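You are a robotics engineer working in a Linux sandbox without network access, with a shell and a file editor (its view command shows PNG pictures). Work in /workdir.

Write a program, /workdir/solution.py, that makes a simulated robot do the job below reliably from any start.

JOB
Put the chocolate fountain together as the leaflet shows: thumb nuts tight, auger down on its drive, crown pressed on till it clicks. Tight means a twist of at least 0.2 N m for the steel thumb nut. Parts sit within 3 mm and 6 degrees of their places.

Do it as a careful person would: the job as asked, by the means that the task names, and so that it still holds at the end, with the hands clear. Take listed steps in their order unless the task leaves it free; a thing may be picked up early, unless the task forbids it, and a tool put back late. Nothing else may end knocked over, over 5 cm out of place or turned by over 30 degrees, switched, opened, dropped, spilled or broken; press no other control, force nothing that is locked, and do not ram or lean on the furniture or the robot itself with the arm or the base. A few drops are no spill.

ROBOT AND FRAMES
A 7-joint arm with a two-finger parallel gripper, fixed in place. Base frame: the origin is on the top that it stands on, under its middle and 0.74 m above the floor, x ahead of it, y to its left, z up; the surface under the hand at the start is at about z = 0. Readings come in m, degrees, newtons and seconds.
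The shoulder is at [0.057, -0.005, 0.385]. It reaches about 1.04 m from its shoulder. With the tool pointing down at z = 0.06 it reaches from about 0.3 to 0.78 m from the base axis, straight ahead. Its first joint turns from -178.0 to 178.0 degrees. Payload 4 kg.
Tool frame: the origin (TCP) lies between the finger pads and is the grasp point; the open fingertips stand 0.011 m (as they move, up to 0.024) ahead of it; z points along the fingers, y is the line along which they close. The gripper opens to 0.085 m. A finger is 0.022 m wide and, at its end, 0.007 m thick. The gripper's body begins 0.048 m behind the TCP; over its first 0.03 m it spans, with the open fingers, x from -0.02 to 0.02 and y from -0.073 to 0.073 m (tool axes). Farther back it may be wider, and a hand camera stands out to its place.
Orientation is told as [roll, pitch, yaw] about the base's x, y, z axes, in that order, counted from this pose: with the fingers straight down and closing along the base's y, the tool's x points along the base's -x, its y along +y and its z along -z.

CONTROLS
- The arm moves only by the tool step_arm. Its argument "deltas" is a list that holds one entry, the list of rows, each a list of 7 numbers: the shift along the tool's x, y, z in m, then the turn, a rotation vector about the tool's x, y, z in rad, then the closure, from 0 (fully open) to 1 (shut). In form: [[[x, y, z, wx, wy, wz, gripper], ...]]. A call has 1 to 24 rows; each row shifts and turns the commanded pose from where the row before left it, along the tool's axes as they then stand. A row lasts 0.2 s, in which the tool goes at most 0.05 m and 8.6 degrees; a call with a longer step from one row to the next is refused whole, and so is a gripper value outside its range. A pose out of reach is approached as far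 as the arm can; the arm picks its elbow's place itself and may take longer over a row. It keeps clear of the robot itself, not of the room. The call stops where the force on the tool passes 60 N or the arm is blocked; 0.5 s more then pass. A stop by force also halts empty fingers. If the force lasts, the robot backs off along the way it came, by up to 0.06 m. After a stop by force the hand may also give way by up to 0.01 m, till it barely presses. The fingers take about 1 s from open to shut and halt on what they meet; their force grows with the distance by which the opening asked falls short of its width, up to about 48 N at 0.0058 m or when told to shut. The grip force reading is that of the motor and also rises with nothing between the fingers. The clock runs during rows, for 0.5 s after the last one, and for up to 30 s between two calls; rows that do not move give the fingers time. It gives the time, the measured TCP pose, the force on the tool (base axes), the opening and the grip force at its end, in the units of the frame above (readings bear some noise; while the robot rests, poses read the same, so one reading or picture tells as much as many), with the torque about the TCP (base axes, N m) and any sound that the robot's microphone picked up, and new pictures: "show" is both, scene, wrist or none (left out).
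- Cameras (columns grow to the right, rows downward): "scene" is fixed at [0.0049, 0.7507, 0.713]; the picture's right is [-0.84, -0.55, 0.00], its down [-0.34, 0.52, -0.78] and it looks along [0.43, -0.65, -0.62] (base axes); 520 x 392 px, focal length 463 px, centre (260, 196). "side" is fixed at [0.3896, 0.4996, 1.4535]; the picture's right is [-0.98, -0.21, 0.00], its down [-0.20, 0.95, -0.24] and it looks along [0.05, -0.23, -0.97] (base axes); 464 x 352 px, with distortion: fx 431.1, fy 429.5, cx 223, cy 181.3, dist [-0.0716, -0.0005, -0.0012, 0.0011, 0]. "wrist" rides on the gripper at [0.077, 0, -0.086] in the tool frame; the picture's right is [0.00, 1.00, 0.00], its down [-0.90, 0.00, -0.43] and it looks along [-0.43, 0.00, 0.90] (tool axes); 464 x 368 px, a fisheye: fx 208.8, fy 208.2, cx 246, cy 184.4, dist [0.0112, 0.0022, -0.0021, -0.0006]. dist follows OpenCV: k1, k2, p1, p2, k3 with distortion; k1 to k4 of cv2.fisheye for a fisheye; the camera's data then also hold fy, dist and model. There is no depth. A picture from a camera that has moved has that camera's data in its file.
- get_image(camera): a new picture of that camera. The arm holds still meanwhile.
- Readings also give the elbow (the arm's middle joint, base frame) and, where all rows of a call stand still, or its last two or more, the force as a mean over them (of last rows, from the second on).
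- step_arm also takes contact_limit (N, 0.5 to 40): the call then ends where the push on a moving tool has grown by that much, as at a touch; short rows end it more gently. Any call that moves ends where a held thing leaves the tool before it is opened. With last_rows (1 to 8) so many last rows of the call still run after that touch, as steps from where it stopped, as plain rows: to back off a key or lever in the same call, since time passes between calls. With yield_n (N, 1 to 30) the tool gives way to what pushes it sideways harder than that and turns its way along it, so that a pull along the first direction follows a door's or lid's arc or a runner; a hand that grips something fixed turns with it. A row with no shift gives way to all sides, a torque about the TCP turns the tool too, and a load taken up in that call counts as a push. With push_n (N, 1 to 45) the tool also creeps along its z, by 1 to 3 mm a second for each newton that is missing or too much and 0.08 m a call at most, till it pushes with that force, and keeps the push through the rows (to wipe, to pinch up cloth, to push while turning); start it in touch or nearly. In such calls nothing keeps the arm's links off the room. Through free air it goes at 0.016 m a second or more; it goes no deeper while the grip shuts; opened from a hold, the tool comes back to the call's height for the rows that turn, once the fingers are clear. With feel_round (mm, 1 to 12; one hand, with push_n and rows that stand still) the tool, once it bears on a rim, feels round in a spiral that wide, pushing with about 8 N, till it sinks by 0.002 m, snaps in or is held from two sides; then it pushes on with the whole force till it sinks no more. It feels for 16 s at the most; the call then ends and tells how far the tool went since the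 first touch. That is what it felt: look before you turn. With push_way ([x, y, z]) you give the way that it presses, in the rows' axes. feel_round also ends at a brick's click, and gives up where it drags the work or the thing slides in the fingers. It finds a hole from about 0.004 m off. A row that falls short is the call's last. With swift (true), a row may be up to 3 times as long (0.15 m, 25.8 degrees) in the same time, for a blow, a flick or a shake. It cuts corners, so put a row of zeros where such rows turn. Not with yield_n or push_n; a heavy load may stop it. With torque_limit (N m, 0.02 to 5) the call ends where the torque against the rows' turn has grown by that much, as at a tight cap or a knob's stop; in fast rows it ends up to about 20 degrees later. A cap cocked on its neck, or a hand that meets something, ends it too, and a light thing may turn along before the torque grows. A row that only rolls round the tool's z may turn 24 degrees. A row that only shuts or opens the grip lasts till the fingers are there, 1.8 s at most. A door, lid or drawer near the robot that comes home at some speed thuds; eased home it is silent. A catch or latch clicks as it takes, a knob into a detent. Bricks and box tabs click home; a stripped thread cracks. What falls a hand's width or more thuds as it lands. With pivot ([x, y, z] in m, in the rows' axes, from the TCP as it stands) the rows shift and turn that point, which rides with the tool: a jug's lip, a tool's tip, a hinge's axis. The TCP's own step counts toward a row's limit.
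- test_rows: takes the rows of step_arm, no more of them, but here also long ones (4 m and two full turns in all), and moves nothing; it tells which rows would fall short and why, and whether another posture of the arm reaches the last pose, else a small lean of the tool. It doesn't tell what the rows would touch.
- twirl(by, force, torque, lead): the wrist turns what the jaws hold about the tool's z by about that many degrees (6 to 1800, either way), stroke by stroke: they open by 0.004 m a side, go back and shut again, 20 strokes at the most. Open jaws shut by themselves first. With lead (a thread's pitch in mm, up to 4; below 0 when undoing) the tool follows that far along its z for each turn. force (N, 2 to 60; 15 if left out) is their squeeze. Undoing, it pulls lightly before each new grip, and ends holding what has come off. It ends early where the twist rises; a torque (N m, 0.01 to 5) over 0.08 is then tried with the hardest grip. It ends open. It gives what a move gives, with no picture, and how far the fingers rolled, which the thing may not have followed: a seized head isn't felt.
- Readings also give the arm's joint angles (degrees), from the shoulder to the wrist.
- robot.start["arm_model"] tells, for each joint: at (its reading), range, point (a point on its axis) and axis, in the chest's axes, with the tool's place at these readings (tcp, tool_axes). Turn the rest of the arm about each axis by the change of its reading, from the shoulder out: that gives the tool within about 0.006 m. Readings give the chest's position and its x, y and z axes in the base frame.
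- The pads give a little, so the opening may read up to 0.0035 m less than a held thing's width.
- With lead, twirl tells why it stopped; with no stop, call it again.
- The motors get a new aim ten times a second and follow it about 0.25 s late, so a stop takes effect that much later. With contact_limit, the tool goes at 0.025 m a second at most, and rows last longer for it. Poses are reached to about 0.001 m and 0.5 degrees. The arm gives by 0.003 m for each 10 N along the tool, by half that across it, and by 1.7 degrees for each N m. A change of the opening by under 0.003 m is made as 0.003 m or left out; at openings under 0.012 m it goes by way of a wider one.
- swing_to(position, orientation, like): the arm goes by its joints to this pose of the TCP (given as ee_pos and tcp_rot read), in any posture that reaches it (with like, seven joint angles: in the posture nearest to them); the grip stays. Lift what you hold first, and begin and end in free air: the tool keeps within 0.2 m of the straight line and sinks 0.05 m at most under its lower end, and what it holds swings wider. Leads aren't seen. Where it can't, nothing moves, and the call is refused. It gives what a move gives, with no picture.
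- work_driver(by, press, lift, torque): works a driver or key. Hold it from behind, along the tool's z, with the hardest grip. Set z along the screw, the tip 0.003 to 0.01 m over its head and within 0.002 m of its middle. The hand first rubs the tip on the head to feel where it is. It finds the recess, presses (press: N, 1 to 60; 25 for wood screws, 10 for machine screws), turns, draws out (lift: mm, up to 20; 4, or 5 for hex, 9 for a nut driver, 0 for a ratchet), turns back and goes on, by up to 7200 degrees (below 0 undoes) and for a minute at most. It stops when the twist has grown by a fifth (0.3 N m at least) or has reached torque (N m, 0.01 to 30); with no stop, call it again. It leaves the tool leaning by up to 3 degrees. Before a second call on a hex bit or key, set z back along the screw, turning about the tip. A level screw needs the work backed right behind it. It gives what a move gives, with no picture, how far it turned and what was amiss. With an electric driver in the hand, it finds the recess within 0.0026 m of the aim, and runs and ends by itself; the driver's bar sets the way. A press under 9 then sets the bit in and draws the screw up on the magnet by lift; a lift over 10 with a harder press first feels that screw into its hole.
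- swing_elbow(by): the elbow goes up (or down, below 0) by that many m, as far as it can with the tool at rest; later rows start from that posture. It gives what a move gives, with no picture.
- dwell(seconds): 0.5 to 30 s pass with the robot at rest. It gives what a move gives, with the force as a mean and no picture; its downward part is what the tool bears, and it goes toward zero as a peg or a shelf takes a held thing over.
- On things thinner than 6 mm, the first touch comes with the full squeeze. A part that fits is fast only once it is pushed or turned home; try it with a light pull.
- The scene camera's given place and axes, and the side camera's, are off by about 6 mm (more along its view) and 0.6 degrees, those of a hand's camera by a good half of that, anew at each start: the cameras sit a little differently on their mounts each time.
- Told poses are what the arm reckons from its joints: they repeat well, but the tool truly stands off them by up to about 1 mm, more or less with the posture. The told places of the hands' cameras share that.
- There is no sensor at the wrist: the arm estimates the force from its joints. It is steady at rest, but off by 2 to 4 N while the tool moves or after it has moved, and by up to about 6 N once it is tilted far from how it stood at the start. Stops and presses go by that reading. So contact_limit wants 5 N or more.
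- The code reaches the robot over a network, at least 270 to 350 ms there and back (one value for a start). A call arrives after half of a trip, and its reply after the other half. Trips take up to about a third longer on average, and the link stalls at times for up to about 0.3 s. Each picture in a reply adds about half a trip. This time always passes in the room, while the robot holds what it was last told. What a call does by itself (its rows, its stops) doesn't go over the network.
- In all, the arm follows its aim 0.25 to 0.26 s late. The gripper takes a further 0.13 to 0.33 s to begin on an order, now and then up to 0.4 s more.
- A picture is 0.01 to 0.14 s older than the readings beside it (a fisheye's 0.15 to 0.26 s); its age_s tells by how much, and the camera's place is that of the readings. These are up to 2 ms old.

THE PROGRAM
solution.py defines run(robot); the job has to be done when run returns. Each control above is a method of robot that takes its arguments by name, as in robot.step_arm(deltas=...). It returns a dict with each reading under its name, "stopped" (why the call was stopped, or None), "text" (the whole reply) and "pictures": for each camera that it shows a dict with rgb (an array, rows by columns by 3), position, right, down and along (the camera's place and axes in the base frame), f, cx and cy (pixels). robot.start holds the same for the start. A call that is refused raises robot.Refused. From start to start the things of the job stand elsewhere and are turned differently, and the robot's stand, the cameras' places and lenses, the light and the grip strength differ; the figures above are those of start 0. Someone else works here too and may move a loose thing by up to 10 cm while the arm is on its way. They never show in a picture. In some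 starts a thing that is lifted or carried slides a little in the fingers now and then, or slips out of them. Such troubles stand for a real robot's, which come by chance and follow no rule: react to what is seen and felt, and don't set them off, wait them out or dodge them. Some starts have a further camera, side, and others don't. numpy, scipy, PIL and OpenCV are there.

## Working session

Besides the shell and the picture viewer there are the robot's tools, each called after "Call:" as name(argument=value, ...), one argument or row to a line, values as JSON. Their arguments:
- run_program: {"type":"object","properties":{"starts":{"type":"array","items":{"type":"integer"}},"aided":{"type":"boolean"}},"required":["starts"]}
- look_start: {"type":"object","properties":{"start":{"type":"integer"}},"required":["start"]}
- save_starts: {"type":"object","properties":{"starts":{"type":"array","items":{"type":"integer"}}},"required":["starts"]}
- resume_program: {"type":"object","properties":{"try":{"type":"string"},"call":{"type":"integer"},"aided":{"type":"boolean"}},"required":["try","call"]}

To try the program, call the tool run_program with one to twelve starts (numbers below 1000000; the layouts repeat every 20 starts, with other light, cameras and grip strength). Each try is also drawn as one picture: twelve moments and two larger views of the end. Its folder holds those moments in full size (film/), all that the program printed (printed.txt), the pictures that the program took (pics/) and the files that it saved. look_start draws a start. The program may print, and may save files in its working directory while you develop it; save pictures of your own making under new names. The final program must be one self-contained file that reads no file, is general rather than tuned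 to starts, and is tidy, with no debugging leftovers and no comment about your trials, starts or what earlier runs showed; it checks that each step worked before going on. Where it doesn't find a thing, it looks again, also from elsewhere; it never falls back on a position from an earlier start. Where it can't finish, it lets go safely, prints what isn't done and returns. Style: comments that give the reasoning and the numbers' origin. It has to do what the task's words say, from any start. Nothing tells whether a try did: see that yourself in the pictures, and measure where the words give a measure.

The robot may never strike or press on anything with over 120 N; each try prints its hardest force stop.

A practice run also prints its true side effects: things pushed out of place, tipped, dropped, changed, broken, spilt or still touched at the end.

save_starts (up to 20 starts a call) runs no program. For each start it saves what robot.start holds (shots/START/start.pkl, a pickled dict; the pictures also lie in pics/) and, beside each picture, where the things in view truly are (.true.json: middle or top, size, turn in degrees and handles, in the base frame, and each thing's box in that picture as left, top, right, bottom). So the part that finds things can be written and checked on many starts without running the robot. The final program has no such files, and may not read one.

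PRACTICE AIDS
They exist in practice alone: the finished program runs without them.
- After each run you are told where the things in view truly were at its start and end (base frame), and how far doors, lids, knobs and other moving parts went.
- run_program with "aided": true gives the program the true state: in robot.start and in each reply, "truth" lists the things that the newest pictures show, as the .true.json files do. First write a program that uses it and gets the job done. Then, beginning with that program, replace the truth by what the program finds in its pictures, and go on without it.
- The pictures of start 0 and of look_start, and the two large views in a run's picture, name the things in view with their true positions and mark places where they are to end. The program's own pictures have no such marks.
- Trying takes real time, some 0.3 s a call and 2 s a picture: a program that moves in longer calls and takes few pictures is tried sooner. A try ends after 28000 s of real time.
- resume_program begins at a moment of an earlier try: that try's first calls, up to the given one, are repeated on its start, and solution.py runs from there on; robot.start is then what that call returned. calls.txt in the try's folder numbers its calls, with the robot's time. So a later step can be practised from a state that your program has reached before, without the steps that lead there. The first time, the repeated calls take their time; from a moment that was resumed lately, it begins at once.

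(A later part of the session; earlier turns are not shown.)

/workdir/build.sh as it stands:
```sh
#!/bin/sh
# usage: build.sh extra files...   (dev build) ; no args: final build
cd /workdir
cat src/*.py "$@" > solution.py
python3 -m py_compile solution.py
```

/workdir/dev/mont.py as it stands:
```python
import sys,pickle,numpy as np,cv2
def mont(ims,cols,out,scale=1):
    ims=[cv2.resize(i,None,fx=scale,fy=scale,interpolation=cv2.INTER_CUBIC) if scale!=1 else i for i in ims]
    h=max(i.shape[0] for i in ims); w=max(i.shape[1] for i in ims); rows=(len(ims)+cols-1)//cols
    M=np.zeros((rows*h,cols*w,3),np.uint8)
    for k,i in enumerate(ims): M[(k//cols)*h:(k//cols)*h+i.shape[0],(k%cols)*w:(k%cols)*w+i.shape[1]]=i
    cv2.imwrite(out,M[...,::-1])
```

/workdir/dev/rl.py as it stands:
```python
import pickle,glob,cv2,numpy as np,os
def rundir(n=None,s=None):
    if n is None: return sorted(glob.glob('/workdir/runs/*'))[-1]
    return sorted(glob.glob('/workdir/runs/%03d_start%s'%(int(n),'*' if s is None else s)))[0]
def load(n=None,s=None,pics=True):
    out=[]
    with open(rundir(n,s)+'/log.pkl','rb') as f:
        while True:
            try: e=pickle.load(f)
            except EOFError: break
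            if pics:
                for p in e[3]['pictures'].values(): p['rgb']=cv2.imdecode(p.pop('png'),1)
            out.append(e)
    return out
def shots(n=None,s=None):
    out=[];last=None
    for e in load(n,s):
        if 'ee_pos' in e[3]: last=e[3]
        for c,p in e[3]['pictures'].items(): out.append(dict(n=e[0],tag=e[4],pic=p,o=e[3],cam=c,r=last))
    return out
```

```bash
cd /workdir && cat src/h_job.py; cat dev/hook.py dev/r.py dev/r_sab.py
```

```text
# ---------------------------------------------------------------------------- the job

# The leaflet's order.  Heights of a part's foot: in the finished fountain, where it meets the rim
# of its mate, where it is surely past that rim, and where it may rest when it is first set down.
Seat = namedtuple('Seat', 'home rim past rest')
SEATS = {
    'seal': Seat(0.060, 0.080, 0.078, 0.077),
    'column': Seat(0.072, 0.093, 0.083, 0.076),
    'nut 1': Seat(0.0755, 0.093, 0.086, 0.086),
    'nut 2': Seat(0.0755, 0.093, 0.086, 0.086),
    'auger': Seat(0.068, 0.242, 0.232, 0.081),
    'large': Seat(0.100, 0.2175, 0.208, 0.104),
    'sleeve 1': Seat(0.142, 0.242, 0.233, 0.146),
    'middle': Seat(0.143, 0.2175, 0.208, 0.147),
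    'sleeve 2': Seat(0.185, 0.242, 0.233, 0.189),
    'small': Seat(0.186, 0.2175, 0.208, 0.190),
    'crown': Seat(0.232, 0.242, 0.238, 0.237),
}
AUGER_TOP = 0.268
PITCH = 0.00125
NUT_LOOSE, NUT_SHUT = 0.036, 0.018      # openings between strokes and during them


class Job:
    def __init__(self, robot):
        self.arm = Arm(robot, Room())
        self.bench = Bench(self.arm)
        self.hand = Hand(self.bench)
        self.done = []
        self.correction = np.zeros(3)   # where the column was felt, from the base's middle

    def prepare(self):
        self.bench.survey()
        self.bench.look_closely()
        self.measure_base()

    def measure_base(self):
        bench = self.bench
        column = bench.things.get('column')
        bare = not column or apart(column.foot, bench.things['bowl'].foot) > 0.1
        bench.measure_base('studs' if bare else 'column' if 'nut 2' not in self.done else None)
        for name in self.done:
            bench.note(name, Pose(self.home(name), bench.things['bowl'].axes, 1))

    def home(self, name):
        bowl = self.bench.things['bowl']
        side = {'nut 1': 1, 'nut 2': -1}.get(name, 0)
        return at(bowl.foot + side * STUD / 1000 * bowl.axes[:, 0], SEATS[name].home)

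    def sides_of_stud(self, name, lean):
        """The first and the last side of a stud from which a leaning hand clears the column."""
        outward = bearing(self.home(name) - self.bench.things['bowl'].foot)
        free = max(60, lean + 38)           # this leaves 4 mm
        return outward + free, outward - free

    def ways_home(self, name, lean):
        """The ways in which the hand can come down with a part on its home."""
        hand, seat, home = self.hand, SEATS[name], self.home(name)
        lift = (AUGER_TOP if 'auger' in self.done else seat.rim) + 0.03 - seat.home
        if kind(name) == 'nut':
            poses = [grip_pose(hand.grip, home, side, lean)
                     for side in np.linspace(*self.sides_of_stud(name, lean), 9)]
            return [(4 * abs(index - 4), [raised(pose, lift), pose], None)
                    for index, pose in enumerate(poses)]
        across = bearing(self.bench.things['bowl'].axes[:, 1])
        poses = [grip_pose(hand.grip, home, side, lean)
                 for side in ((across, across + 180) if name == 'column' else ALL_SIDES)]
        mates = {'auger': ['column'], 'crown': ['column', 'auger']}.get(name, [])
        return [(hand.crowding(pose, lift, 0.016, [name, *mates]), [raised(pose, lift), pose], None)
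                for pose in poses]

    def base_shift(self, view):
        """How the base seems to lie off its noted place from here.

        The arm's own error changes with its posture, by up to 1 mm; more is a false reading.
        """
        bowl = self.bench.things['bowl']
        seen = fit([view], SHAPES['bowl'], bowl.foot, UPRIGHT, (1, 1, 0, 0, 0, 0))
        DBG('base',fm(1000*(seen.foot-bowl.foot)[:2]),'%.2f'%seen.score)
        if seen.score < 0.15:
            raise Trouble('the base is not where it was')
        return (seen.foot - bowl.foot) * (apart(seen.foot, bowl.foot) < 0.0012)

    def place(self, name):
        """Fetch a part, start it on its mate, lower it till it bears and let go."""
        hand, seat = self.hand, SEATS[name]
        lean = hand.take(name, lambda lean: self.ways_home(name, lean))
        self.arm.go_to_best(self.ways_home(name, lean))
        view = self.bench.look()
        hand.check_hold(view)
        in_bowl = kind(name) in ('seal', 'column', 'nut')
        aim = self.home(name) + (self.base_shift(view) if in_bowl else self.correction)
        yaw = bearing(self.bench.things['bowl'].axes[:, 0]) if name == 'column' else None
        aim = hand.enter(aim, seat.rim, seat.past, yaw)
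        if not in_bowl and name != 'auger':
            self.correction = (self.correction + aim - self.home(name)) / 2
        hand.set_down(aim, seat.rest - seat.home)
        hand.let_go()
        hand.withdraw()

    def seen_home(self, name, views, height):
        """A part's pose at about this height on its mate, or None if it does not show there."""
        shape, bowl = SHAPES['tip' if name == 'auger' else kind(name)], self.bench.things['bowl']
        pose = fit(views, shape, at(self.home(name), height), bowl.axes,
                   (1.5, 1.5, 4, 0, 0, name == 'column'))
        DBG('seen',name,fm(1000*(pose.foot-self.home(name))),'%.2f'%pose.score)
        return pose if pose.score > 0.2 else None

    def height(self, name):
        """How far above its home a part stands, by pictures from where the hand has left it."""
        bench = self.bench
        pose = self.seen_home(name, [bench.look(), bench.look_aside()], bench.things[name].foot[2])
        if not pose:
            raise Trouble('it is not to be seen in its place')
        bench.note(name, pose)
        return pose.foot[2] - SEATS[name].home

    def press_home(self, name, opening, face, is_home):
        """Press on a part's face with the fingertips astride the shaft, harder and harder.

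        is_home is asked after each push, with the height that is left.
        """
        arm = self.arm
        end = self.home(name) + self.correction + (face + fingertip(opening)) * UP
        arm.jaws(opening)
        _, pose = arm.go_to_best([(0, [(end + h * UP, hand_axes(side, 0)) for h in (0.05, 0)], None)
                                  for side in ALL_SIDES]).poses
        arm.touch_down(pose)
        pressed = False
        for force in (14, 20, 26, 32, 38, 45):
            arm.press(force)
            DBG('press',force,'%.1f'%(1000*(arm.p[2]-end[2])),fm(arm.force),arm.gap,arm.snapped)
            pressed = is_home(arm.p[2] - end[2])
            if pressed:
                break
        arm.move(raised(pose, 0.06), step=0.012)
        arm.jaws(0.05)      # out of the camera's way
        if not pressed:
            raise Trouble('it does not go home')

    def strokes(self, name):
        """The arcs round a stud along which the hand may turn its nut."""
        ways = []
        for lean, span in itertools.product(GRIPS['nut'].leans, (90, 45)):  # flats are 45 apart
            first, last = self.sides_of_stud(name, lean)
            for index, side in enumerate(np.linspace(first, last + span, 5)):
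                poses = [grip_pose(GRIPS['nut'], self.home(name), side - span * share, lean)
                         for share in (0, 0.5, 1)]
                ways.append((2.5 * (90 - span) + 1.5 * lean + 5 * abs(index - 2),
                             [raised(poses[0], 0.06), *poses], (side, span, lean)))
        return ways

    def measure_nut(self, name, views):
        """Note where a nut is on its stud, if the pictures show it well; true if they do."""
        foot = self.bench.things[name].foot
        pose = fit(views, SHAPES['nut'], foot, UPRIGHT, (1, 1, 1.5, 0, 0, 0))
        DBG('nut',fm(1000*(pose.foot-foot)),'z %.1f'%(1000*pose.foot[2]),'%.2f'%pose.score,fm(self.arm.force))
        if pose.score > 0.3:
            self.bench.note(name, pose)
        return pose.score > 0.3

    def pries_jaws(self, poses):
        """Turn the shut jaws through the poses one by one; true if the nut forces them apart.

        The torque reading is too coarse to prove a nut tight, but the jaws are not: they press
        its flats, 10 mm wide, with 38 N or more, so it takes 0.38 N m to turn them off these.
        """
        gaps = [self.arm.gap]
        for pose in poses:
            self.arm.move(pose)
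            gaps.append(self.arm.gap)
            if gaps[-1] > min(gaps) + 0.0008:       # the corners are 2 mm wider than the flats
                DBG('pried',fm(1000*np.array(gaps)))
                return True
        DBG('not pried',fm(1000*np.array(gaps)))
        return False

    def screw(self, name):
        """Turn a nut down its stud, stroke by stroke, till it is tight."""
        arm, bench, home = self.arm, self.bench, SEATS[name].home
        arm.jaws(NUT_LOOSE)
        first, span, lean = arm.go_to_best(self.strokes(name)).extra

        def hand_at(turned):
            foot = bench.things[name].foot - turned / 360 * PITCH * UP
            return grip_pose(GRIPS['nut'], foot, first - turned, lean)

        def arc(start, end):
            return [hand_at(a) for a in np.linspace(start, end, int(abs(end - start) / 8.3) + 2)[1:]]

        def turned():
            return wrap(first - bearing(np.cross(UP, arm.aim[1][:, 1])))

        if arm.move(hand_at(0), step=0.005, contact_limit=SLIDE):
            raise Trouble('the jaws do not get round it')
        back, stiff = [], False
        for stroke in range(12 * 360 // span):          # the thread has six and a half turns
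            arm.move(*back, hand_at(0), (*hand_at(0), NUT_SHUT), turn=8.5)
            if arm.gap < GRIPS['nut'].width - 0.004:
                raise Trouble('it is not on its stud')
            foot, views = bench.things[name].foot, []
            if stiff or foot[2] <= home:
                if self.pries_jaws(arc(0, span)):
                    break
                stiff = False
            else:
                # Now and then, pictures from both ends of a stroke keep the jaws on the nut.
                views = [bench.look()] if stroke % 6 == 0 else []
                stiff = arm.move(*arc(0, span), turn=8.5, torque_limit=0.4)
                if stiff: DBG('stop',stroke,'%.0f'%turned())
            if stiff or not views or not self.measure_nut(name, views + [bench.look()]):
                z = max(foot[2] - turned() / 360 * PITCH, home)
                bench.note(name, Pose(at(foot, z), UPRIGHT, 1))
            back = [(*arm.aim, NUT_LOOSE), *arc(turned(), 0)]
        else:
            raise Trouble('it does not get tight')
        arm.move((*arm.aim, NUT_LOOSE), *arc(turned(), 0), turn=8.5)
        views = [bench.look()]
        arm.move(*arc(0, span), turn=8.5)
        self.measure_nut(name, views + [bench.look()])
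        self.hand.withdraw()
        if bench.things[name].foot[2] > home + 0.003:
            raise Trouble('it is tight before it is down')

    def seat_auger(self):
        """Its socket slips onto the square drive unless the corners meet: then it is turned on."""
        arm, grip = self.arm, GRIPS['auger']
        for _ in range(4):
            if self.height('auger') < 0.004:        # on top of the drive it stands 9 mm high
                return
            foot = at(self.home('auger'), self.bench.things['auger'].foot[2])
            turns = [[grip_pose(grip, foot, side + a, 0) for a in (0, 20, 40)] for side in ALL_SIDES]
            _, *turn = arm.go_to_best([(0, [raised(t[0], 0.05), *t], None) for t in turns]).poses
            if not arm.move(turn[0], step=0.005, contact_limit=SLIDE):
                arm.move((*turn[0], 0), *turn[1:], (*turn[-1], grip.width + 0.016))
            self.hand.withdraw()
        raise Trouble('it is not down on its drive')

    def fasten(self, name):
        """Do what a part needs once it sits on its mate, and see that it is home.

        Tiers and sleeves need nothing: they were felt to bear at the right height on the column.
        """
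        if kind(name) == 'nut':
            return self.screw(name)
        if name == 'auger':
            return self.seat_auger()
        if name == 'seal':          # a push fit on the drive, down to the bowl's floor
            self.press_home(name, 0.016, 0.008, lambda left: left < 0.0007)
        if name == 'crown':
            self.press_home(name, 0.021, 0.014, lambda left: self.arm.snapped)
        if name in ('seal', 'crown'):
            self.bench.note(name, Pose(self.home(name), UPRIGHT, 1))
        if name in ('seal', 'column', 'crown') and self.height(name) > 0.004:
            raise Trouble('it is not down in its place')

    def free_hand(self):
        """After a failed step: set down what is held, and draw the open hand back."""
        arm, hand = self.arm, self.hand
        arm.aim = (arm.p, arm.axes)
        if hand.holds():
            try:
                hand.put_back()
            except Trouble as trouble:
                print(f'while putting it back: {trouble}')
                arm.aim = (arm.p, arm.axes)
        if hand.name:
            hand.let_go()
        else:
            arm.jaws(min(arm.gap + 0.012, WIDEST))
        hand.withdraw()

    def locate(self, name):
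        """Find a part after a failed step; true if it sits on its mate."""
        bench, seat = self.bench, SEATS[name]
        last = middle_of(name, bench.things[name]) if name in bench.things else bench.board[0]
        if apart(last, bench.things['bowl'].foot) < 0.1:
            home = self.home(name)
            side = bearing(home - bench.things['bowl'].foot) - bearing(-home)
            target = home + SHAPES[kind(name)].height * UP * (name == 'auger')
            views = [bench.look_at(target, 0.18, wrap(side) * (kind(name) == 'nut') + turn, 10)
                     for turn in (40, -40)]
            pose = self.seen_home(name, views, (seat.home + seat.rest) / 2)
            if pose and pose.foot[2] < seat.rest + 0.006:
                bench.note(name, pose)
                return True
        bench.find_again(name, last)
        return False

    def fit_part(self, name):
        """Fit a part; after a failed step, see how things stand and go on from there."""
        trouble = None
        for _ in range(7):
            try:
                if trouble:
                    self.free_hand()
                # The base may have been moved, also by the tightening of the nuts.
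                if not isinstance(trouble, Lost) and (trouble or name == 'auger'):
                    self.measure_base()
                if not (trouble and self.locate(name)):
                    self.arm.snapped = False
                    self.place(name)
                self.fasten(name)
                self.done.append(name)
                return
            except Trouble as new:
                print(f'{name}: {new}')
                DBG('TROUBLE',new)
                trouble = new
        raise trouble


def run(robot):
    job = Job(robot)
    try:
        job.prepare()
        for name in SEATS:
            job.fit_part(name)
    except Trouble as trouble:
        print(f'Stopped: {trouble}.  Not fitted:',
              ', '.join(name for name in SEATS if name not in job.done))
        try:
            job.free_hand()
        except Trouble as trouble:
            print(f'The hand could not draw back: {trouble}')
    else:
        print('The fountain is put together.')
# ---- dev hook
import pickle, time
class Rec:
    def __init__(s,robot):
        s._r=robot; s.start=robot.start; s.Refused=robot.Refused; s.log=[]; s.n=0; s.tag=''; s.truth={}
        s._note('start',{},robot.start)
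    def _note(s,name,kw,o):
        if o.get('truth') is not None: s.last_truth=o['truth']
        d={k:v for k,v in o.items() if k not in('pictures',)}
        d['pictures']={c:dict({k:v for k,v in p.items() if k!='rgb'},png=cv2.imencode('.png',p['rgb'])[1]) for c,p in (o.get('pictures') or {}).items()}
        with open('log.pkl','ab') as f: pickle.dump((s.n,name,kw,d,s.tag),f)
    def __getattr__(s,name):
        def call(**kw):
            o=getattr(s._r,name)(**kw); s.n+=1; s._note(name,kw,o); return o
        return call
def brief(o):
    t=[l for l in o['text'].split('\n') if not l.startswith(('chest','elbow','joint','clock','ee_pos','tcp_rot','ft_','finger','gripper','mean'))]
    return f"t{o['clock']} p{o['ee_pos']} r{o['tcp_rot']} F{o['ft_force']} M{o['ft_torque']} gap{o['finger_gap']} gf{o['gripper_force']} {' | '.join(t)[:260]}"


def fm(a): return '['+' '.join('%.1f'%x for x in np.ravel(a))+']'
R=[None]
def DBG(*a):
    with open('dbg.txt','a') as f: print(R[0].n,*a,file=f)
_run=run; _fit=Job.fit_part
def _fit2(self,name):
    R[0].tag=name; DBG('==',name,self.arm.reply['clock']); b=self.bench
    with open('state.pkl','ab') as f: pickle.dump((R[0].n,name,{k:tuple(v) for k,v in b.things.items()},b.mount,b.room.rings,b.room.blocks,b.board,list(self.done),self.correction),f)
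    _fit(self,name)
Job.fit_part=_fit2
def run(robot):
    R[0]=Rec(robot); _run(R[0])
# practice only: drop parts on purpose to exercise the recovery
_lift=Hand.lift; DROPPED=set()
def _lift2(self,name):
    _lift(self,name); arm=self.arm
    if name in DROPPED or name in('large','middle','small','sleeve 2'): return
    DROPPED.add(name)
    tilted=int(round(arm.robot.start['ee_pos'][0]*1e4))%2
    if tilted and kind(name) in('nut','sleeve','auger') and stands(self.held_pose()):
        p,ax=arm.aim
        if name=='auger':
            w=self.bench.board[0]-p; w[2]=0; w/=np.linalg.norm(w)
            arm.move((p+0.03*w-0.025*UP,rot_of(np.cross(UP,w)*.12)@ax))
        else:
            a=-85 if kind(name)=='nut' else 85
            a=-70 if kind(name)=='nut' else 85
            tip=p+self.grip.depth*ax[:,2]; ax2=ax@rot_y(-a)
            arm.move((tip-self.grip.depth*ax2[:,2],ax2)); arm.shift(-(0.045 if name!='nut 2' else .03)*UP,step=.005,contact_limit=10)
    DBG('SABOTAGE',name,tilted); load=arm.load; arm.load=None
    arm.jaws(self.opening(0.012)); raise Lost('dropped on purpose')
Hand.lift=_lift2
```

```bash
cd /workdir && ./build.sh dev/hook.py dev/r.py dev/r_sab.py && tail -3 solution.py
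```

```text
    DBG('SABOTAGE',name,tilted); load=arm.load; arm.load=None
    arm.jaws(self.opening(0.012)); raise Lost('dropped on purpose')
Hand.lift=_lift2
```

Call:
run_program(
  starts=[40,51,45,46],
  aided=true,
)

```text
start 40: the program ran to its end; ended at 1038 s after 363 calls; force stops 0; side effects: none; picture: runs/023_start40/film.png
truly, at the start (base frame, m): chocolate fountain base middle [0.485, -0.026, 0.047], turned 127.0 degrees; shaft seal middle [0.368, 0.204, 0.024], turned 108.0 degrees; fountain column middle [0.168, 0.185, 0.105], turned 108.0 degrees; fountain auger middle [0.129, 0.304, 0.104], turned 108.0 degrees; large fountain tier middle [0.731, -0.268, 0.025], turned 133.0 degrees; spacer sleeve middle [0.282, 0.178, 0.032], turned 108.0 degrees; middle fountain tier middle [0.727, -0.112, 0.025], turned 133.0 degrees; spacer sleeve middle [0.254, 0.261, 0.032], turned 108.0 degrees; small fountain tier middle [0.856, -0.172, 0.025], turned 133.0 degrees; fountain crown middle [0.226, 0.345, 0.034], turned 108.0 degrees; steel thumb nut middle [0.342, 0.28, 0.028], turned 108.0 degrees; steel thumb nut middle [0.317, 0.356, 0.028], turned 108.0 degrees; fountain parts board middle [0.244, 0.258, 0.01], turned 108.0 degrees
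truly, at the end (base frame, m): chocolate fountain base middle [0.485, -0.026, 0.047], turned 127.0 degrees; fountain column middle [0.486, -0.026, 0.157], turned 127.0 degrees; fountain auger middle [0.129, 0.304, 0.104], turned 108.0 degrees; large fountain tier middle [0.731, -0.268, 0.025], turned 133.0 degrees; spacer sleeve middle [0.282, 0.178, 0.032], turned 108.0 degrees; middle fountain tier middle [0.727, -0.112, 0.025], turned 133.0 degrees; spacer sleeve middle [0.254, 0.261, 0.032], turned 108.0 degrees; small fountain tier middle [0.856, -0.172, 0.025], turned 133.0 degrees; fountain crown middle [0.226, 0.345, 0.034], turned 108.0 degrees; steel thumb nut middle [0.516, -0.067, 0.083], turned 95.0 degrees; steel thumb nut middle [0.312, 0.348, 0.033], turned 60.0 degrees; fountain parts board middle [0.244, 0.258, 0.01], turned 108.0 degrees
seal: dropped on purpose
column: dropped on purpose
nut 1: dropped on purpose
nut 2: dropped on purpose
nut 2: the arm finds no way there
nut 2: the arm finds no way there
nut 2: the nut is not to be found
nut 2: the nut is not to be found
nut 2: the nut is not to be found
nut 2: the nut is not to be found
Stopped: the nut is not to be found.  Not fitted: nut 2, auger, large, sleeve 1, middle, sleeve 2, small, crown

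start 51: the program ran to its end; ended at 558 s after 233 calls; force stops 0; side effects: none; picture: runs/023_start51/film.png
truly, at the start (base frame, m): chocolate fountain base middle [0.43, 0.344, 0.047], turned 9.0 degrees; shaft seal middle [0.23, 0.434, 0.024], turned 177.0 degrees; fountain column middle [0.174, 0.241, 0.105], turned 177.0 degrees; fountain auger middle [0.05, 0.248, 0.104], turned 177.0 degrees; large fountain tier middle [0.784, 0.307, 0.025], turned -178.0 degrees; spacer sleeve middle [0.223, 0.344, 0.032], turned 177.0 degrees; middle fountain tier middle [0.662, 0.404, 0.025], turned -178.0 degrees; spacer sleeve middle [0.135, 0.349, 0.032], turned 177.0 degrees; small fountain tier middle [0.792, 0.464, 0.025], turned -178.0 degrees; fountain crown middle [0.047, 0.353, 0.034], turned 177.0 degrees; steel thumb nut middle [0.15, 0.438, 0.028], turned 177.0 degrees; steel thumb nut middle [0.07, 0.442, 0.028], turned 177.0 degrees; fountain leaflet middle [0.641, -0.009, 0.133], turned 167.0 degrees; fountain tray middle [0.729, 0.372, 0.006], turned -178.0 degrees
truly, at the end (base frame, m): chocolate fountain base middle [0.43, 0.344, 0.047], turned 9.0 degrees; shaft seal middle [0.43, 0.345, 0.064], turned 147.0 degrees; fountain column middle [0.43, 0.345, 0.157], turned -170.0 degrees; fountain auger middle [0.098, 0.251, 0.104], turned 169.0 degrees; large fountain tier middle [0.784, 0.307, 0.025], turned -178.0 degrees; spacer sleeve middle [0.283, 0.322, 0.032], turned 169.0 degrees; middle fountain tier middle [0.662, 0.404, 0.025], turned -178.0 degrees; spacer sleeve middle [0.197, 0.339, 0.032], turned 169.0 degrees; small fountain tier middle [0.792, 0.464, 0.025], turned -178.0 degrees; fountain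 crown middle [0.111, 0.356, 0.034], turned 169.0 degrees; steel thumb nut middle [0.238, 0.422, 0.028], turned 166.0 degrees; steel thumb nut middle [0.154, 0.445, 0.028], turned 166.0 degrees; fountain parts board middle [0.195, 0.329, 0.01], turned 169.0 degrees
seal: dropped on purpose
column: dropped on purpose
nut 1: dropped on purpose
nut 1: the arm finds no way there
nut 1: the arm finds no way there
nut 1: the arm finds no way there
nut 1: the arm finds no way there
nut 1: the arm finds no way there
nut 1: the arm finds no way there
Stopped: the arm finds no way there.  Not fitted: nut 1, nut 2, auger, large, sleeve 1, middle, sleeve 2, small, crown

start 45: the program ran to its end; ended at 582 s after 189 calls; force stops 1, the hardest at 80 N; side effects: cf column is still touched; picture: runs/023_start45/film.png
truly, at the start (base frame, m): chocolate fountain base middle [0.471, 0.09, 0.047], turned -121.0 degrees; shaft seal middle [0.393, 0.286, 0.024], turned 128.0 degrees; fountain column middle [0.212, 0.2, 0.105], turned 128.0 degrees; fountain auger middle [0.135, 0.298, 0.104], turned 128.0 degrees; large fountain tier middle [0.724, -0.191, 0.025], turned 130.0 degrees; spacer sleeve middle [0.321, 0.231, 0.032], turned 128.0 degrees; middle fountain tier middle [0.728, -0.035, 0.025], turned 130.0 degrees; spacer sleeve middle [0.267, 0.3, 0.032], turned 128.0 degrees; small fountain tier middle [0.854, -0.102, 0.025], turned 130.0 degrees; fountain crown middle [0.212, 0.369, 0.034], turned 128.0 degrees; steel thumb nut middle [0.344, 0.348, 0.028], turned 128.0 degrees; steel thumb nut middle [0.294, 0.411, 0.028], turned 128.0 degrees; fountain parts board middle [0.259, 0.294, 0.01], turned 128.0 degrees
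truly, at the end (base frame, m): chocolate fountain base middle [0.471, 0.09, 0.047], turned -121.0 degrees; shaft seal middle [0.472, 0.09, 0.064], turned 112.0 degrees; fountain column middle [0.165, 0.149, 0.083], turned 129.0 degrees; fountain auger middle [0.135, 0.298, 0.104], turned 128.0 degrees; large fountain tier middle [0.724, -0.191, 0.025], turned 130.0 degrees; spacer sleeve middle [0.322, 0.231, 0.032], turned 128.0 degrees; middle fountain tier middle [0.728, -0.035, 0.025], turned 130.0 degrees; spacer sleeve middle [0.267, 0.3, 0.032], turned 128.0 degrees; small fountain tier middle [0.854, -0.102, 0.025], turned 130.0 degrees; fountain crown middle [0.212, 0.369, 0.034], turned 128.0 degrees; steel thumb nut middle [0.344, 0.348, 0.028], turned 128.0 degrees; steel thumb nut middle [0.294, 0.411, 0.028], turned 128.0 degrees; fountain parts board middle [0.259, 0.294, 0.01], turned 128.0 degrees
seal: dropped on purpose
seal: it does not go home
column: dropped on purpose
column: no grip for it is within reach
column: the arm finds no way there
column: no grip for it is within reach
column: the force on the tool passed its limit at 80 N (the readings are from after the stop); the commanded pose is now the measured one
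column: no grip for it is within reach
column: no grip for it is within reach
Stopped: no grip for it is within reach.  Not fitted: column, nut 1, nut 2, auger, large, sleeve 1, middle, sleeve 2, small, crown

start 46: the program ran to its end; ended at 944 s after 382 calls; force stops 0; side effects: none; picture: runs/023_start46/film.png
truly, at the start (base frame, m): chocolate fountain base middle [0.458, 0.157, 0.047], turned 33.0 degrees; shaft seal middle [0.343, 0.316, 0.024], turned 131.0 degrees; fountain column middle [0.165, 0.224, 0.105], turned 131.0 degrees; fountain auger middle [0.084, 0.319, 0.104], turned 131.0 degrees; large fountain tier middle [0.685, -0.141, 0.025], turned 139.0 degrees; spacer sleeve middle [0.273, 0.259, 0.032], turned 131.0 degrees; middle fountain tier middle [0.663, 0.014, 0.025], turned 139.0 degrees; spacer sleeve middle [0.216, 0.326, 0.032], turned 131.0 degrees; small fountain tier middle [0.799, -0.032, 0.025], turned 139.0 degrees; fountain crown middle [0.158, 0.393, 0.034], turned 131.0 degrees; steel thumb nut middle [0.291, 0.377, 0.028], turned 131.0 degrees; steel thumb nut middle [0.239, 0.438, 0.028], turned 131.0 degrees; fountain tray middle [0.69, -0.056, 0.006], turned 139.0 degrees
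truly, at the end (base frame, m): chocolate fountain base middle [0.458, 0.157, 0.047], turned 33.0 degrees; shaft seal middle [0.459, 0.158, 0.064], turned 95.0 degrees; fountain column middle [0.459, 0.158, 0.157], turned 33.0 degrees; fountain auger middle [0.084, 0.319, 0.104], turned 131.0 degrees; large fountain tier middle [0.685, -0.141, 0.025], turned 139.0 degrees; spacer sleeve middle [0.273, 0.259, 0.032], turned 131.0 degrees; middle fountain tier middle [0.663, 0.014, 0.025], turned 139.0 degrees; spacer sleeve middle [0.216, 0.326, 0.032], turned 131.0 degrees; small fountain tier middle [0.799, -0.032, 0.025], turned 139.0 degrees; fountain crown middle [0.158, 0.393, 0.034], turned 131.0 degrees; steel thumb nut middle [0.313, 0.36, 0.033], turned 60.0 degrees; steel thumb nut middle [0.502, 0.186, 0.083], turned 135.0 degrees; fountain leaflet middle [0.403, -0.255, 0.133], turned 128.0 degrees; fountain tray middle [0.69, -0.056, 0.006], turned 139.0 degrees
seal: dropped on purpose
column: dropped on purpose
nut 1: dropped on purpose
nut 2: dropped on purpose
nut 2: not where it was, looking again
nut 2: it has fallen over, turning it up
nut 2: the arm finds no way there
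nut 2: the arm finds no way there
nut 2: the arm finds no way there
nut 2: the arm finds no way there
nut 2: the arm finds no way there
nut 2: the arm finds no way there
Stopped: the arm finds no way there.  Not fitted: nut 2, auger, large, sleeve 1, middle, sleeve 2, small, crown
```

```bash
cd /workdir; for s in 40 51 45 46; do echo "--- $s"; cut -c1-150 runs/023_start$s/dbg.txt | grep -v -E ' (nut \[|down|press|hold|base \[|enter)' | tail -32; done
```

```text
--- 40
125 there nut 1 [-0.0 0.0 0.0] 0.49
128 ends nut 1 0.54 0.28
128 there nut 1 [-1.1 -0.7 0.0] 0.54
133 SABOTAGE nut 1 1
134 TROUBLE dropped on purpose
141 found nut 1 [339.7 286.2 20.0] [0.0 0.0 1.0] 0.76
144 ends nut 1 0.62 0.30
144 there nut 1 [-0.5 0.6 0.0] 0.62
147 ends nut 1 0.66 0.34
147 there nut 1 [-0.3 0.4 -0.0] 0.66
224 stop 24 2
228 pried [25.2 25.2 25.5 26.9]
233 == nut 2 560.8
238 ends nut 2 0.53 0.29
238 there nut 2 [-0.8 0.4 0.0] 0.53
241 ends nut 2 0.59 0.26
241 there nut 2 [-0.5 0.1 0.0] 0.59
246 SABOTAGE nut 2 1
247 TROUBLE dropped on purpose
257 found nut 2 [80.5 629.6 12.8] [0.8 0.5 -0.0] 0.46
258 TROUBLE the arm finds no way there
267 base moved [0.1 0.2] turn 0.7 0.52
274 found nut 2 [135.5 587.7 12.9] [0.7 -0.7 -0.0] 0.51
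275 TROUBLE the arm finds no way there
285 base moved [-0.0 0.1] turn -0.1 0.54
298 TROUBLE the nut is not to be found
307 base moved [0.3 -0.6] turn 0.1 0.56
319 TROUBLE the nut is not to be found
328 base moved [-0.3 -0.0] turn -0.2 0.55
340 TROUBLE the nut is not to be found
349 base moved [-0.0 0.0] turn 0.1 0.55
361 TROUBLE the nut is not to be found
--- 51
83 there column [0.5 -1.0 0.0] 0.46
86 there column [-0.3 0.3 0.0] 0.53
89 SABOTAGE column 1
90 TROUBLE dropped on purpose
97 found column [176.0 240.8 20.0] [0.0 0.0 1.0] 0.56
103 there column [0.2 0.2 0.0] 0.45
106 there column [-0.1 -0.6 0.0] 0.56
122 seen column [-0.0 0.4 -2.1] 0.45
122 == nut 1 248.2
125 ends nut 1 0.51 0.26
125 there nut 1 [-0.1 0.3 -0.0] 0.51
128 ends nut 1 0.60 0.26
128 there nut 1 [-0.3 -0.6 -0.0] 0.60
133 SABOTAGE nut 1 1
134 TROUBLE dropped on purpose
142 found nut 1 [39.5 310.2 32.7] [1.0 -0.2 -0.0] 0.48
143 TROUBLE the arm finds no way there
152 base moved [0.0 -0.4] turn 0.8 0.58
160 found nut 1 [62.3 426.1 32.5] [1.0 -0.2 -0.0] 0.50
161 TROUBLE the arm finds no way there
170 base moved [0.1 0.2] turn 0.0 0.56
177 found nut 1 [39.9 311.7 32.6] [1.0 -0.2 -0.0] 0.44
178 TROUBLE the arm finds no way there
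187 base moved [-0.2 -0.0] turn -0.1 0.58
195 found nut 1 [63.9 435.5 32.5] [1.0 -0.2 -0.0] 0.51
196 TROUBLE the arm finds no way there
205 base moved [0.3 0.1] turn 0.0 0.57
212 found nut 1 [37.3 297.5 32.7] [1.0 -0.2 -0.0] 0.45
213 TROUBLE the arm finds no way there
222 base moved [-0.1 -0.0] turn -0.2 0.56
230 found nut 1 [56.0 395.0 32.5] [1.0 -0.2 -0.0] 0.53
231 TROUBLE the arm finds no way there
--- 45
32 there seal [-0.2 0.1 0.0] 0.74
35 there seal [0.2 -0.0 0.0] 0.71
38 SABOTAGE seal 0
39 TROUBLE dropped on purpose
45 found seal [393.7 285.8 20.0] [0.0 0.0 1.0] 0.78
48 there seal [-0.2 -0.1 0.0] 0.74
51 there seal [0.2 0.3 -0.0] 0.71
77 TROUBLE it does not go home
83 base moved [0.0 -0.1] turn -0.2 0.54
87 seen seal [0.6 -0.0 4.3] 0.53
98 seen seal [0.6 0.6 0.9] 0.50
98 == column 209.8
101 there column [-0.6 -0.0 0.0] 0.49
104 there column [0.4 0.0 0.0] 0.50
107 SABOTAGE column 0
108 TROUBLE dropped on purpose
116 found column [207.3 205.6 24.5] [-0.8 -0.6 -0.0] 0.33
116 TROUBLE no grip for it is within reach
123 base moved [0.1 0.3] turn -0.3 0.51
131 found column [-218.7 290.2 24.1] [0.7 0.7 -0.0] 0.35
132 TROUBLE the arm finds no way there
143 base moved [-0.0 -0.0] turn 0.1 0.53
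148 found column [-238.2 495.5 24.1] [-0.7 -0.7 -0.0] 0.26
148 TROUBLE no grip for it is within reach
155 base moved [-0.2 -0.2] turn 0.1 0.52
158 TROUBLE the force on the tool passed its limit at 80 N (the readings are from after the stop); the commanded pose is now the measured one
166 base moved [0.3 0.0] turn 0.3 0.52
171 found column [277.5 112.6 24.6] [0.8 0.6 -0.0] 0.30
171 TROUBLE no grip for it is within reach
178 base moved [-0.1 0.1] turn -0.7 0.51
187 found column [221.1 199.6 24.5] [-0.8 -0.6 -0.0] 0.31
187 TROUBLE no grip for it is within reach
--- 46
250 there nut 2 [-0.5 -0.5 0.0] 0.48
253 SABOTAGE nut 2 0
254 TROUBLE dropped on purpose
261 found nut 2 [319.0 357.3 20.0] [0.0 0.0 1.0] 0.72
265 ends nut 2 0.50 0.51
265 there nut 2 [1.3 -4.5 0.0] 0.50
268 ends nut 2 0.33 0.61
268 there nut 2 [-1.4 3.1 15.0] 0.61
274 found nut 2 [318.6 357.0 20.0] [0.0 0.0 1.0] 0.81
278 ends nut 2 0.51 0.58
278 there nut 2 [0.4 -1.3 15.0] 0.58
283 ends nut 2 0.62 0.39
283 there nut 2 [-0.7 1.4 0.0] 0.62
286 ends nut 2 0.37 0.24
286 there nut 2 [-0.8 0.5 0.0] 0.37
304 found nut 2 [395.1 73.0 12.7] [-0.9 -0.4 0.0] 0.46
305 TROUBLE the arm finds no way there
314 base moved [0.4 0.1] turn 0.1 0.55
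324 found nut 2 [509.1 -108.8 12.8] [0.6 0.8 0.0] 0.44
325 TROUBLE the arm finds no way there
333 base moved [0.2 -0.1] turn 0.1 0.54
337 found nut 2 [569.8 27.1 12.6] [0.8 -0.7 -0.0] 0.44
338 TROUBLE the arm finds no way there
347 base moved [-0.1 0.0] turn 0.1 0.54
351 found nut 2 [517.0 -34.0 12.7] [0.8 -0.6 0.0] 0.43
352 TROUBLE the arm finds no way there
361 base moved [0.1 0.2] turn -0.0 0.55
365 found nut 2 [540.3 -135.9 12.9] [0.7 0.7 -0.0] 0.54
366 TROUBLE the arm finds no way there
375 base moved [0.0 -0.1] turn -0.0 0.60
379 found nut 2 [654.6 -237.5 12.6] [0.6 0.8 0.0] 0.45
380 TROUBLE the arm finds no way there
```

```bash
cd /workdir && cat dev/vx.py dev/p.py dev/tt.py dev/m3.py dev/ed.py; ls runs/023_start40
```

```text
import sys,glob,pickle,json,os; sys.path.insert(0,'/workdir/dev')
for f in sorted(glob.glob('/workdir/src/*.py')): exec(compile(open(f).read(),f,'exec'))
from rl import shots,load
from mont import mont
NAMES={'shaft seal':'seal','fountain column':'column','fountain auger':'auger','large fountain tier':'large','middle fountain tier':'middle','small fountain tier':'small','spacer sleeve':'sleeve','fountain crown':'crown','steel thumb nut':'nut','chocolate fountain base':'bowl','fountain leaflet':'leaflet','fountain tray':'tray','fountain parts board':'board'}
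def pose_of(r): return np.array(r['ee_pos']),Rotation.from_euler('xyz',r['tcp_rot'],degrees=True).as_matrix()@FINGERS_DOWN
def view_of(s,mount=np.zeros(6)):
    v=View(s['pic'],*pose_of(s['r']),min(s['r']['finger_gap'],0.085),mount); v.tag=s['tag']; v.n=s['n']; v.r=s['r']
    v.truth=[dict(t,k=NAMES[t['name']],foot=at(t['centre'],t['foot_top_z'][0])) for t in (s['o'].get('truth') or []) if t['name'] in NAMES]
    return v
def wrist(n,s): return [x for x in shots(n,s) if x['cam']=='wrist']
def crop(v,pt,half,scale,wires=(),text=''):
    c=v.pixels(np.array(pt)); M=np.array([[scale,0,half*scale-scale*c[0]],[0,scale,half*scale-scale*c[1]]])
    im=cv2.warpAffine(np.clip(v.rgb,0,255).astype(np.uint8),M,(int(2*half*scale),)*2,flags=cv2.INTER_CUBIC)
    for P,col in wires:
        for u in v.pixels(P)@M[:,:2].T+M[:,2]: cv2.circle(im,(int(round(u[0]*16)),int(round(u[1]*16))),14,col,-1,cv2.LINE_AA,4)
    cv2.putText(im,text,(3,14),0,0.45,(255,255,0),1); return im
def drawn(v,wire,body,P):
    W=P.foot+wire[:,:3]@P.axes.T
    return W[v.shows(W)&unhidden(wire,body,(v.origin-P.foot)@P.axes)]
def drawn(v,shape,P):
    W=P.foot+shape.wire((v.origin-P.foot)@P.axes)[:,:3]@P.axes.T
    return W[v.shows(W)]
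MOUNTS=pickle.load(open('/workdir/dev/mounts2.pkl','rb'))
def fm(a): return '['+' '.join('%5.1f'%x for x in np.ravel(a))+']'
def tilt_of(axes): return np.degrees(np.arccos(np.clip(axes[2,2],-1,1)))
def states(n,s):
    out=[]
    with open(sorted(glob.glob('/workdir/runs/%03d_start%d'%(n,s)))[0]+'/state.pkl','rb') as f:
        while True:
            try: out.append(pickle.load(f))
            except EOFError: return out
def DBG(*a): pass
import sys; sys.path.insert(0,'/workdir/dev')
from rl import *
n,s,a,b=sys.argv[1],sys.argv[2],int(sys.argv[3]),int(sys.argv[4])
for e in load(n,s,False):
    if a<=e[0]<=b:
        o=e[3]; kw=e[2]
        if 'ee_pos' not in o: print(e[0],e[1]); continue
        t=[l for l in o['text'].split('\n') if not l.startswith(('chest','elbow','joint','clock','ee_pos','tcp_rot','ft_','finger','gripper','mean','truth'))]
        k={x:v for x,v in kw.items() if x not in('deltas','position','orientation','like','push_way')}
        print(e[0],e[1][:5],len(kw['deltas'][0]) if 'deltas' in kw else '',k or '',f"t{o['clock']} p{o['ee_pos']} r{o['tcp_rot']} F{o['ft_force']} M{o['ft_torque']} g{o['finger_gap']} {o['gripper_force']}",(' | '.join(t))[:int(sys.argv[5]) if len(sys.argv)>5 else 60])
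import sys; sys.path.insert(0,'/workdir/dev')
from rl import *
# tt.py run start a b substr : truth of things
n,s,a,b=sys.argv[1],sys.argv[2],int(sys.argv[3]),int(sys.argv[4]); last=None
for e in load(n,s,False):
    if a<=e[0]<=b and e[3].get('truth'):
        l=' ; '.join(f"{t['name'][-9:]} {t['centre']} y{t['yaw']} z{t['foot_top_z']}"+''.join(f' {k}={t[k]}' for k in t if k in('tilt','tilted','lean')) for t in e[3]['truth'] if any(k in t['name'] for k in sys.argv[5].split(',')))
        if l!=last: print(e[0],l)
        last=l
import sys; sys.path.insert(0,'/workdir/dev')
from rl import *; from mont import mont
# m3.py run start 'n,n,n-m' [cols] [crop] [scale]
n,s=sys.argv[1],sys.argv[2]; N=[]
for t in sys.argv[3].split(','):
    a=t.split('-'); N+=range(int(a[0]),int(a[-1])+1)
S=[x for x in shots(n,s) if x['n'] in N]
c=[int(v) for v in sys.argv[5].split(',')] if len(sys.argv)>5 else [126,90,366,310]
sc=float(sys.argv[6]) if len(sys.argv)>6 else 1.6
ims=[]
for x in S:
    im=x['pic']['rgb']
    im=cv2.resize(im[c[1]:c[3],c[0]:c[2]],None,fx=sc,fy=sc,interpolation=cv2.INTER_CUBIC) if x['cam']=='wrist' else im.copy()
    cv2.putText(im,f"{x['n']} {x['tag']}",(4,16),0,0.6,(255,255,0),2); ims.append(im)
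mont(ims,int(sys.argv[4]) if len(sys.argv)>4 else 4,'/workdir/v/a.png')
print(len(S))
def sub(f,a,b):
    f='/workdir/src/'+f; s=open(f).read(); assert s.count(a)==1,(f,a,s.count(a)); open(f,'w').write(s.replace(a,b))
def cut(f,a,b,new):
    f='/workdir/src/'+f; s=open(f).read(); i=s.index(a); j=s.index(b,i) if b else len(s); open(f,'w').write(s[:i]+new+s[j:])
calls.txt
dbg.txt
film
film.png
log.pkl
pics
printed.txt
solution.py
state.pkl
```

```bash
cd /workdir; python3 dev/tt.py 23 51 0 150 board,thumb | cut -c1-260; python3 dev/m3.py 23 40 '248-257' 4 0,0,464,368 1.0
```

```text
0 thumb nut [0.15, 0.438, 0.028] y177.0 z[0.02, 0.035] tilt=0 ; thumb nut [0.07, 0.442, 0.028] y177.0 z[0.02, 0.035] tilt=0
4 thumb nut [0.15, 0.438, 0.028] y177.0 z[0.02, 0.035] tilt=0 ; thumb nut [0.07, 0.442, 0.028] y177.0 z[0.02, 0.035] tilt=0 ; rts board [0.135, 0.339, 0.01] y177.0 z[0.0, 0.02] tilt=0
8 thumb nut [0.15, 0.438, 0.028] y177.0 z[0.02, 0.035] tilt=0 ; thumb nut [0.07, 0.442, 0.028] y177.0 z[0.02, 0.035] tilt=0
16 thumb nut [0.15, 0.438, 0.028] y177.0 z[0.02, 0.035] tilt=0 ; thumb nut [0.07, 0.442, 0.028] y177.0 z[0.02, 0.035] tilt=0 ; rts board [0.135, 0.339, 0.01] y177.0 z[0.0, 0.02] tilt=0
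27 thumb nut [0.15, 0.438, 0.028] y177.0 z[0.02, 0.035] tilt=0 ; thumb nut [0.07, 0.442, 0.028] y177.0 z[0.02, 0.035] tilt=0
28 thumb nut [0.15, 0.438, 0.028] y177.0 z[0.02, 0.035] tilt=0 ; thumb nut [0.07, 0.442, 0.028] y177.0 z[0.02, 0.035] tilt=0 ; rts board [0.135, 0.339, 0.01] y177.0 z[0.0, 0.02] tilt=0
45 thumb nut [0.15, 0.438, 0.028] y177.0 z[0.02, 0.035] tilt=0 ; thumb nut [0.07, 0.442, 0.028] y177.0 z[0.02, 0.035] tilt=0
46 thumb nut [0.15, 0.438, 0.028] y177.0 z[0.02, 0.035] tilt=0 ; thumb nut [0.07, 0.442, 0.028] y177.0 z[0.02, 0.035] tilt=0 ; rts board [0.135, 0.339, 0.01] y177.0 z[0.0, 0.02] tilt=0
121 thumb nut [0.15, 0.438, 0.028] y177.0 z[0.02, 0.035] tilt=0 ; thumb nut [0.07, 0.442, 0.028] y177.0 z[0.02, 0.035] tilt=0
124 thumb nut [0.15, 0.438, 0.028] y177.0 z[0.02, 0.035] tilt=0 ; thumb nut [0.07, 0.442, 0.028] y177.0 z[0.02, 0.035] tilt=0 ; rts board [0.135, 0.339, 0.01] y177.0 z[0.0, 0.02] tilt=0
129 thumb nut [0.15, 0.438, 0.028] y177.0 z[0.02, 0.035] tilt=0 ; thumb nut [0.071, 0.442, 0.028] y177.0 z[0.02, 0.035] tilt=0 ; rts board [0.135, 0.339, 0.01] y177.0 z[0.0, 0.02] tilt=0
131 thumb nut [0.15, 0.438, 0.028] y177.0 z[0.02, 0.035] tilt=0 ; thumb nut [0.07, 0.442, 0.088] y177.0 z[0.08, 0.095] tilt=0 ; rts board [0.135, 0.339, 0.01] y177.0 z[0.0, 0.02] tilt=0
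132 thumb nut [0.15, 0.438, 0.028] y177.0 z[0.02, 0.035] tilt=0 ; thumb nut [0.07, 0.447, 0.087] y178.0 z[0.071, 0.104] tilt=59 ; rts board [0.135, 0.339, 0.01] y177.0 z[0.0, 0.02] tilt=0
133 thumb nut [0.15, 0.438, 0.028] y177.0 z[0.02, 0.035] tilt=0 ; thumb nut [0.07, 0.438, 0.043] y178.0 z[0.027, 0.059] tilt=59 ; rts board [0.135, 0.339, 0.01] y177.0 z[0.0, 0.02] tilt=0
134 thumb nut [0.15, 0.438, 0.028] y177.0 z[0.02, 0.035] tilt=0 ; thumb nut [0.077, 0.449, 0.028] y176.0 z[0.019, 0.038] tilt=7 ; rts board [0.135, 0.339, 0.01] y177.0 z[0.0, 0.02] tilt=0
135 thumb nut [0.15, 0.438, 0.028] y177.0 z[0.02, 0.035] tilt=0 ; thumb nut [0.078, 0.448, 0.028] y174.0 z[0.02, 0.035] tilt=0 ; rts board [0.135, 0.339, 0.01] y177.0 z[0.0, 0.02] tilt=0
138 thumb nut [0.238, 0.422, 0.028] y166.0 z[0.02, 0.035] tilt=0 ; thumb nut [0.154, 0.445, 0.028] y166.0 z[0.02, 0.035] tilt=0 ; rts board [0.195, 0.329, 0.01] y169.0 z[0.0, 0.02] tilt=0
149 thumb nut [0.238, 0.422, 0.028] y166.0 z[0.02, 0.035] tilt=0 ; thumb nut [0.154, 0.445, 0.028] y166.0 z[0.02, 0.035] tilt=0
150 thumb nut [0.238, 0.422, 0.028] y166.0 z[0.02, 0.035] tilt=0 ; thumb nut [0.154, 0.445, 0.028] y166.0 z[0.02, 0.035] tilt=0 ; rts board [0.195, 0.329, 0.01] y169.0 z[0.0, 0.02] tilt=0
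4
```

View /workdir/v/a.png

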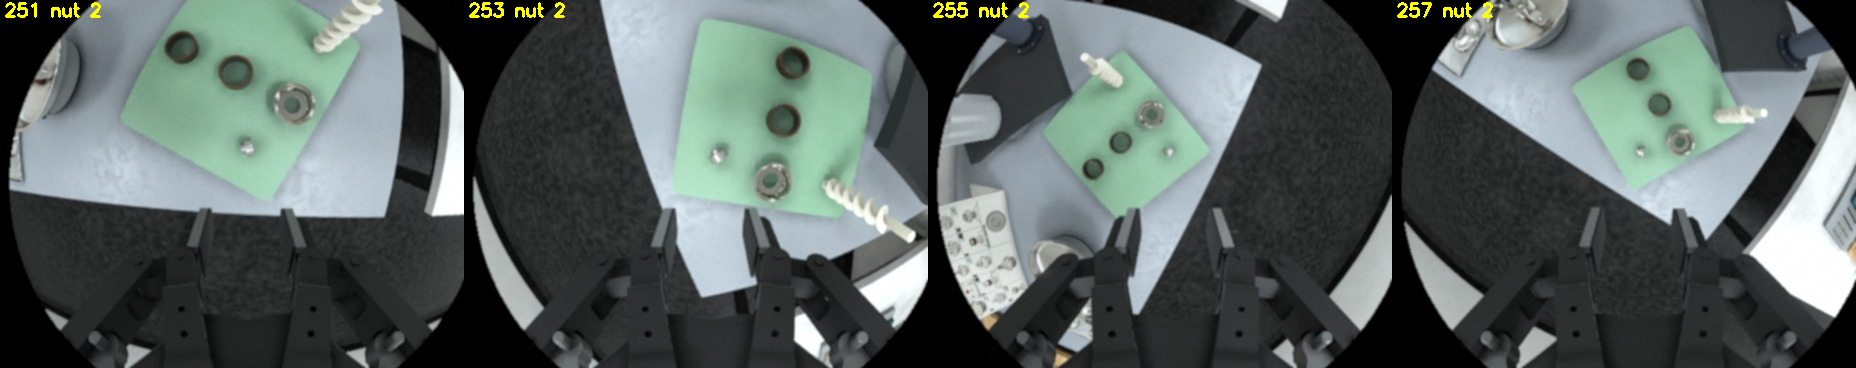

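```bash
cd /workdir && cat dev/rl.py; cat > dev/moves.py <<'E'
import sys,glob,os; sys.path.insert(0,'/workdir/dev')
from rl import *
import numpy as np
for d in sorted(glob.glob('/workdir/runs/*_start*')):
    n,s=os.path.basename(d).split('_start')
    if int(n)<int(sys.argv[1]) or not os.path.exists(d+'/log.pkl'): continue
    last={}; prev=None
    for e in load(n,s,False):
        o=e[3]
        if 'ee_pos' in o: p=np.array(o['ee_pos']); t=o['clock']; gap=o['finger_gap']
        if not o.get('truth'): continue
        seen={}
        for x in o['truth']:
            seen.setdefault(x['name'],[]).append(x)
        msg=[]
        for k,L in seen.items():
            if k in last and len(L)==len(last[k][0]):
                for x,y in zip(L,last[k][0]):
                    c,c0=np.array(x['centre']),np.array(y['centre'])
                    if np.hypot(*(c-c0)[:2])>.015 and abs(c[2]-c0[2])<.002 and np.linalg.norm(c0-last[k][2])>.06 and np.linalg.norm(c-p)>.03:
                        msg.append(f"{k[-10:]} {1000*np.hypot(*(c-c0)[:2]):.0f}mm dy{x['yaw']-y['yaw']:.0f} calls {last[k][1]}-{e[0]} t{t} hand {np.round(last[k][2]-c0,2)}->{np.round(p-c0,2)}")
            last[k]=(L,e[0],p)
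        if msg: print(n,s,e[4],len(msg),'|',msg[-1])
E
python3 dev/moves.py 15 2>&1 | cut -c1-190
```

```text
import pickle,glob,cv2,numpy as np,os
def rundir(n=None,s=None):
    if n is None: return sorted(glob.glob('/workdir/runs/*'))[-1]
    return sorted(glob.glob('/workdir/runs/%03d_start%s'%(int(n),'*' if s is None else s)))[0]
def load(n=None,s=None,pics=True):
    out=[]
    with open(rundir(n,s)+'/log.pkl','rb') as f:
        while True:
            try: e=pickle.load(f)
            except EOFError: break
            if pics:
                for p in e[3]['pictures'].values(): p['rgb']=cv2.imdecode(p.pop('png'),1)
            out.append(e)
    return out
def shots(n=None,s=None):
    out=[];last=None
    for e in load(n,s):
        if 'ee_pos' in e[3]: last=e[3]
        for c,p in e[3]['pictures'].items(): out.append(dict(n=e[0],tag=e[4],pic=p,o=e[3],cam=c,r=last))
    return out
020 51 nut 2 1 |  thumb nut 57mm dy-1 calls 184-185 t451.4 hand [0.   0.01 0.08]->[0.   0.01 0.08]
020 52 nut 1 1 |  thumb nut 78mm dy2 calls 91-92 t189.5 hand [0.   0.   0.06]->[0.01 0.   0.02]
022 21 column 1 | cer sleeve 31mm dy0 calls 75-76 t179.8 hand [ 0.09 -0.01  0.05]->[ 0.09 -0.01  0.01]
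022 44 seal 1 | shaft seal 30mm dy1 calls 49-50 t139.6 hand [0.   0.   0.06]->[ 0.   -0.    0.02]
023 51 nut 1 6 | arts board 61mm dy-8 calls 137-138 t280.4 hand [-0.06  0.08  0.06]->[0.1  0.04 0.07]
```

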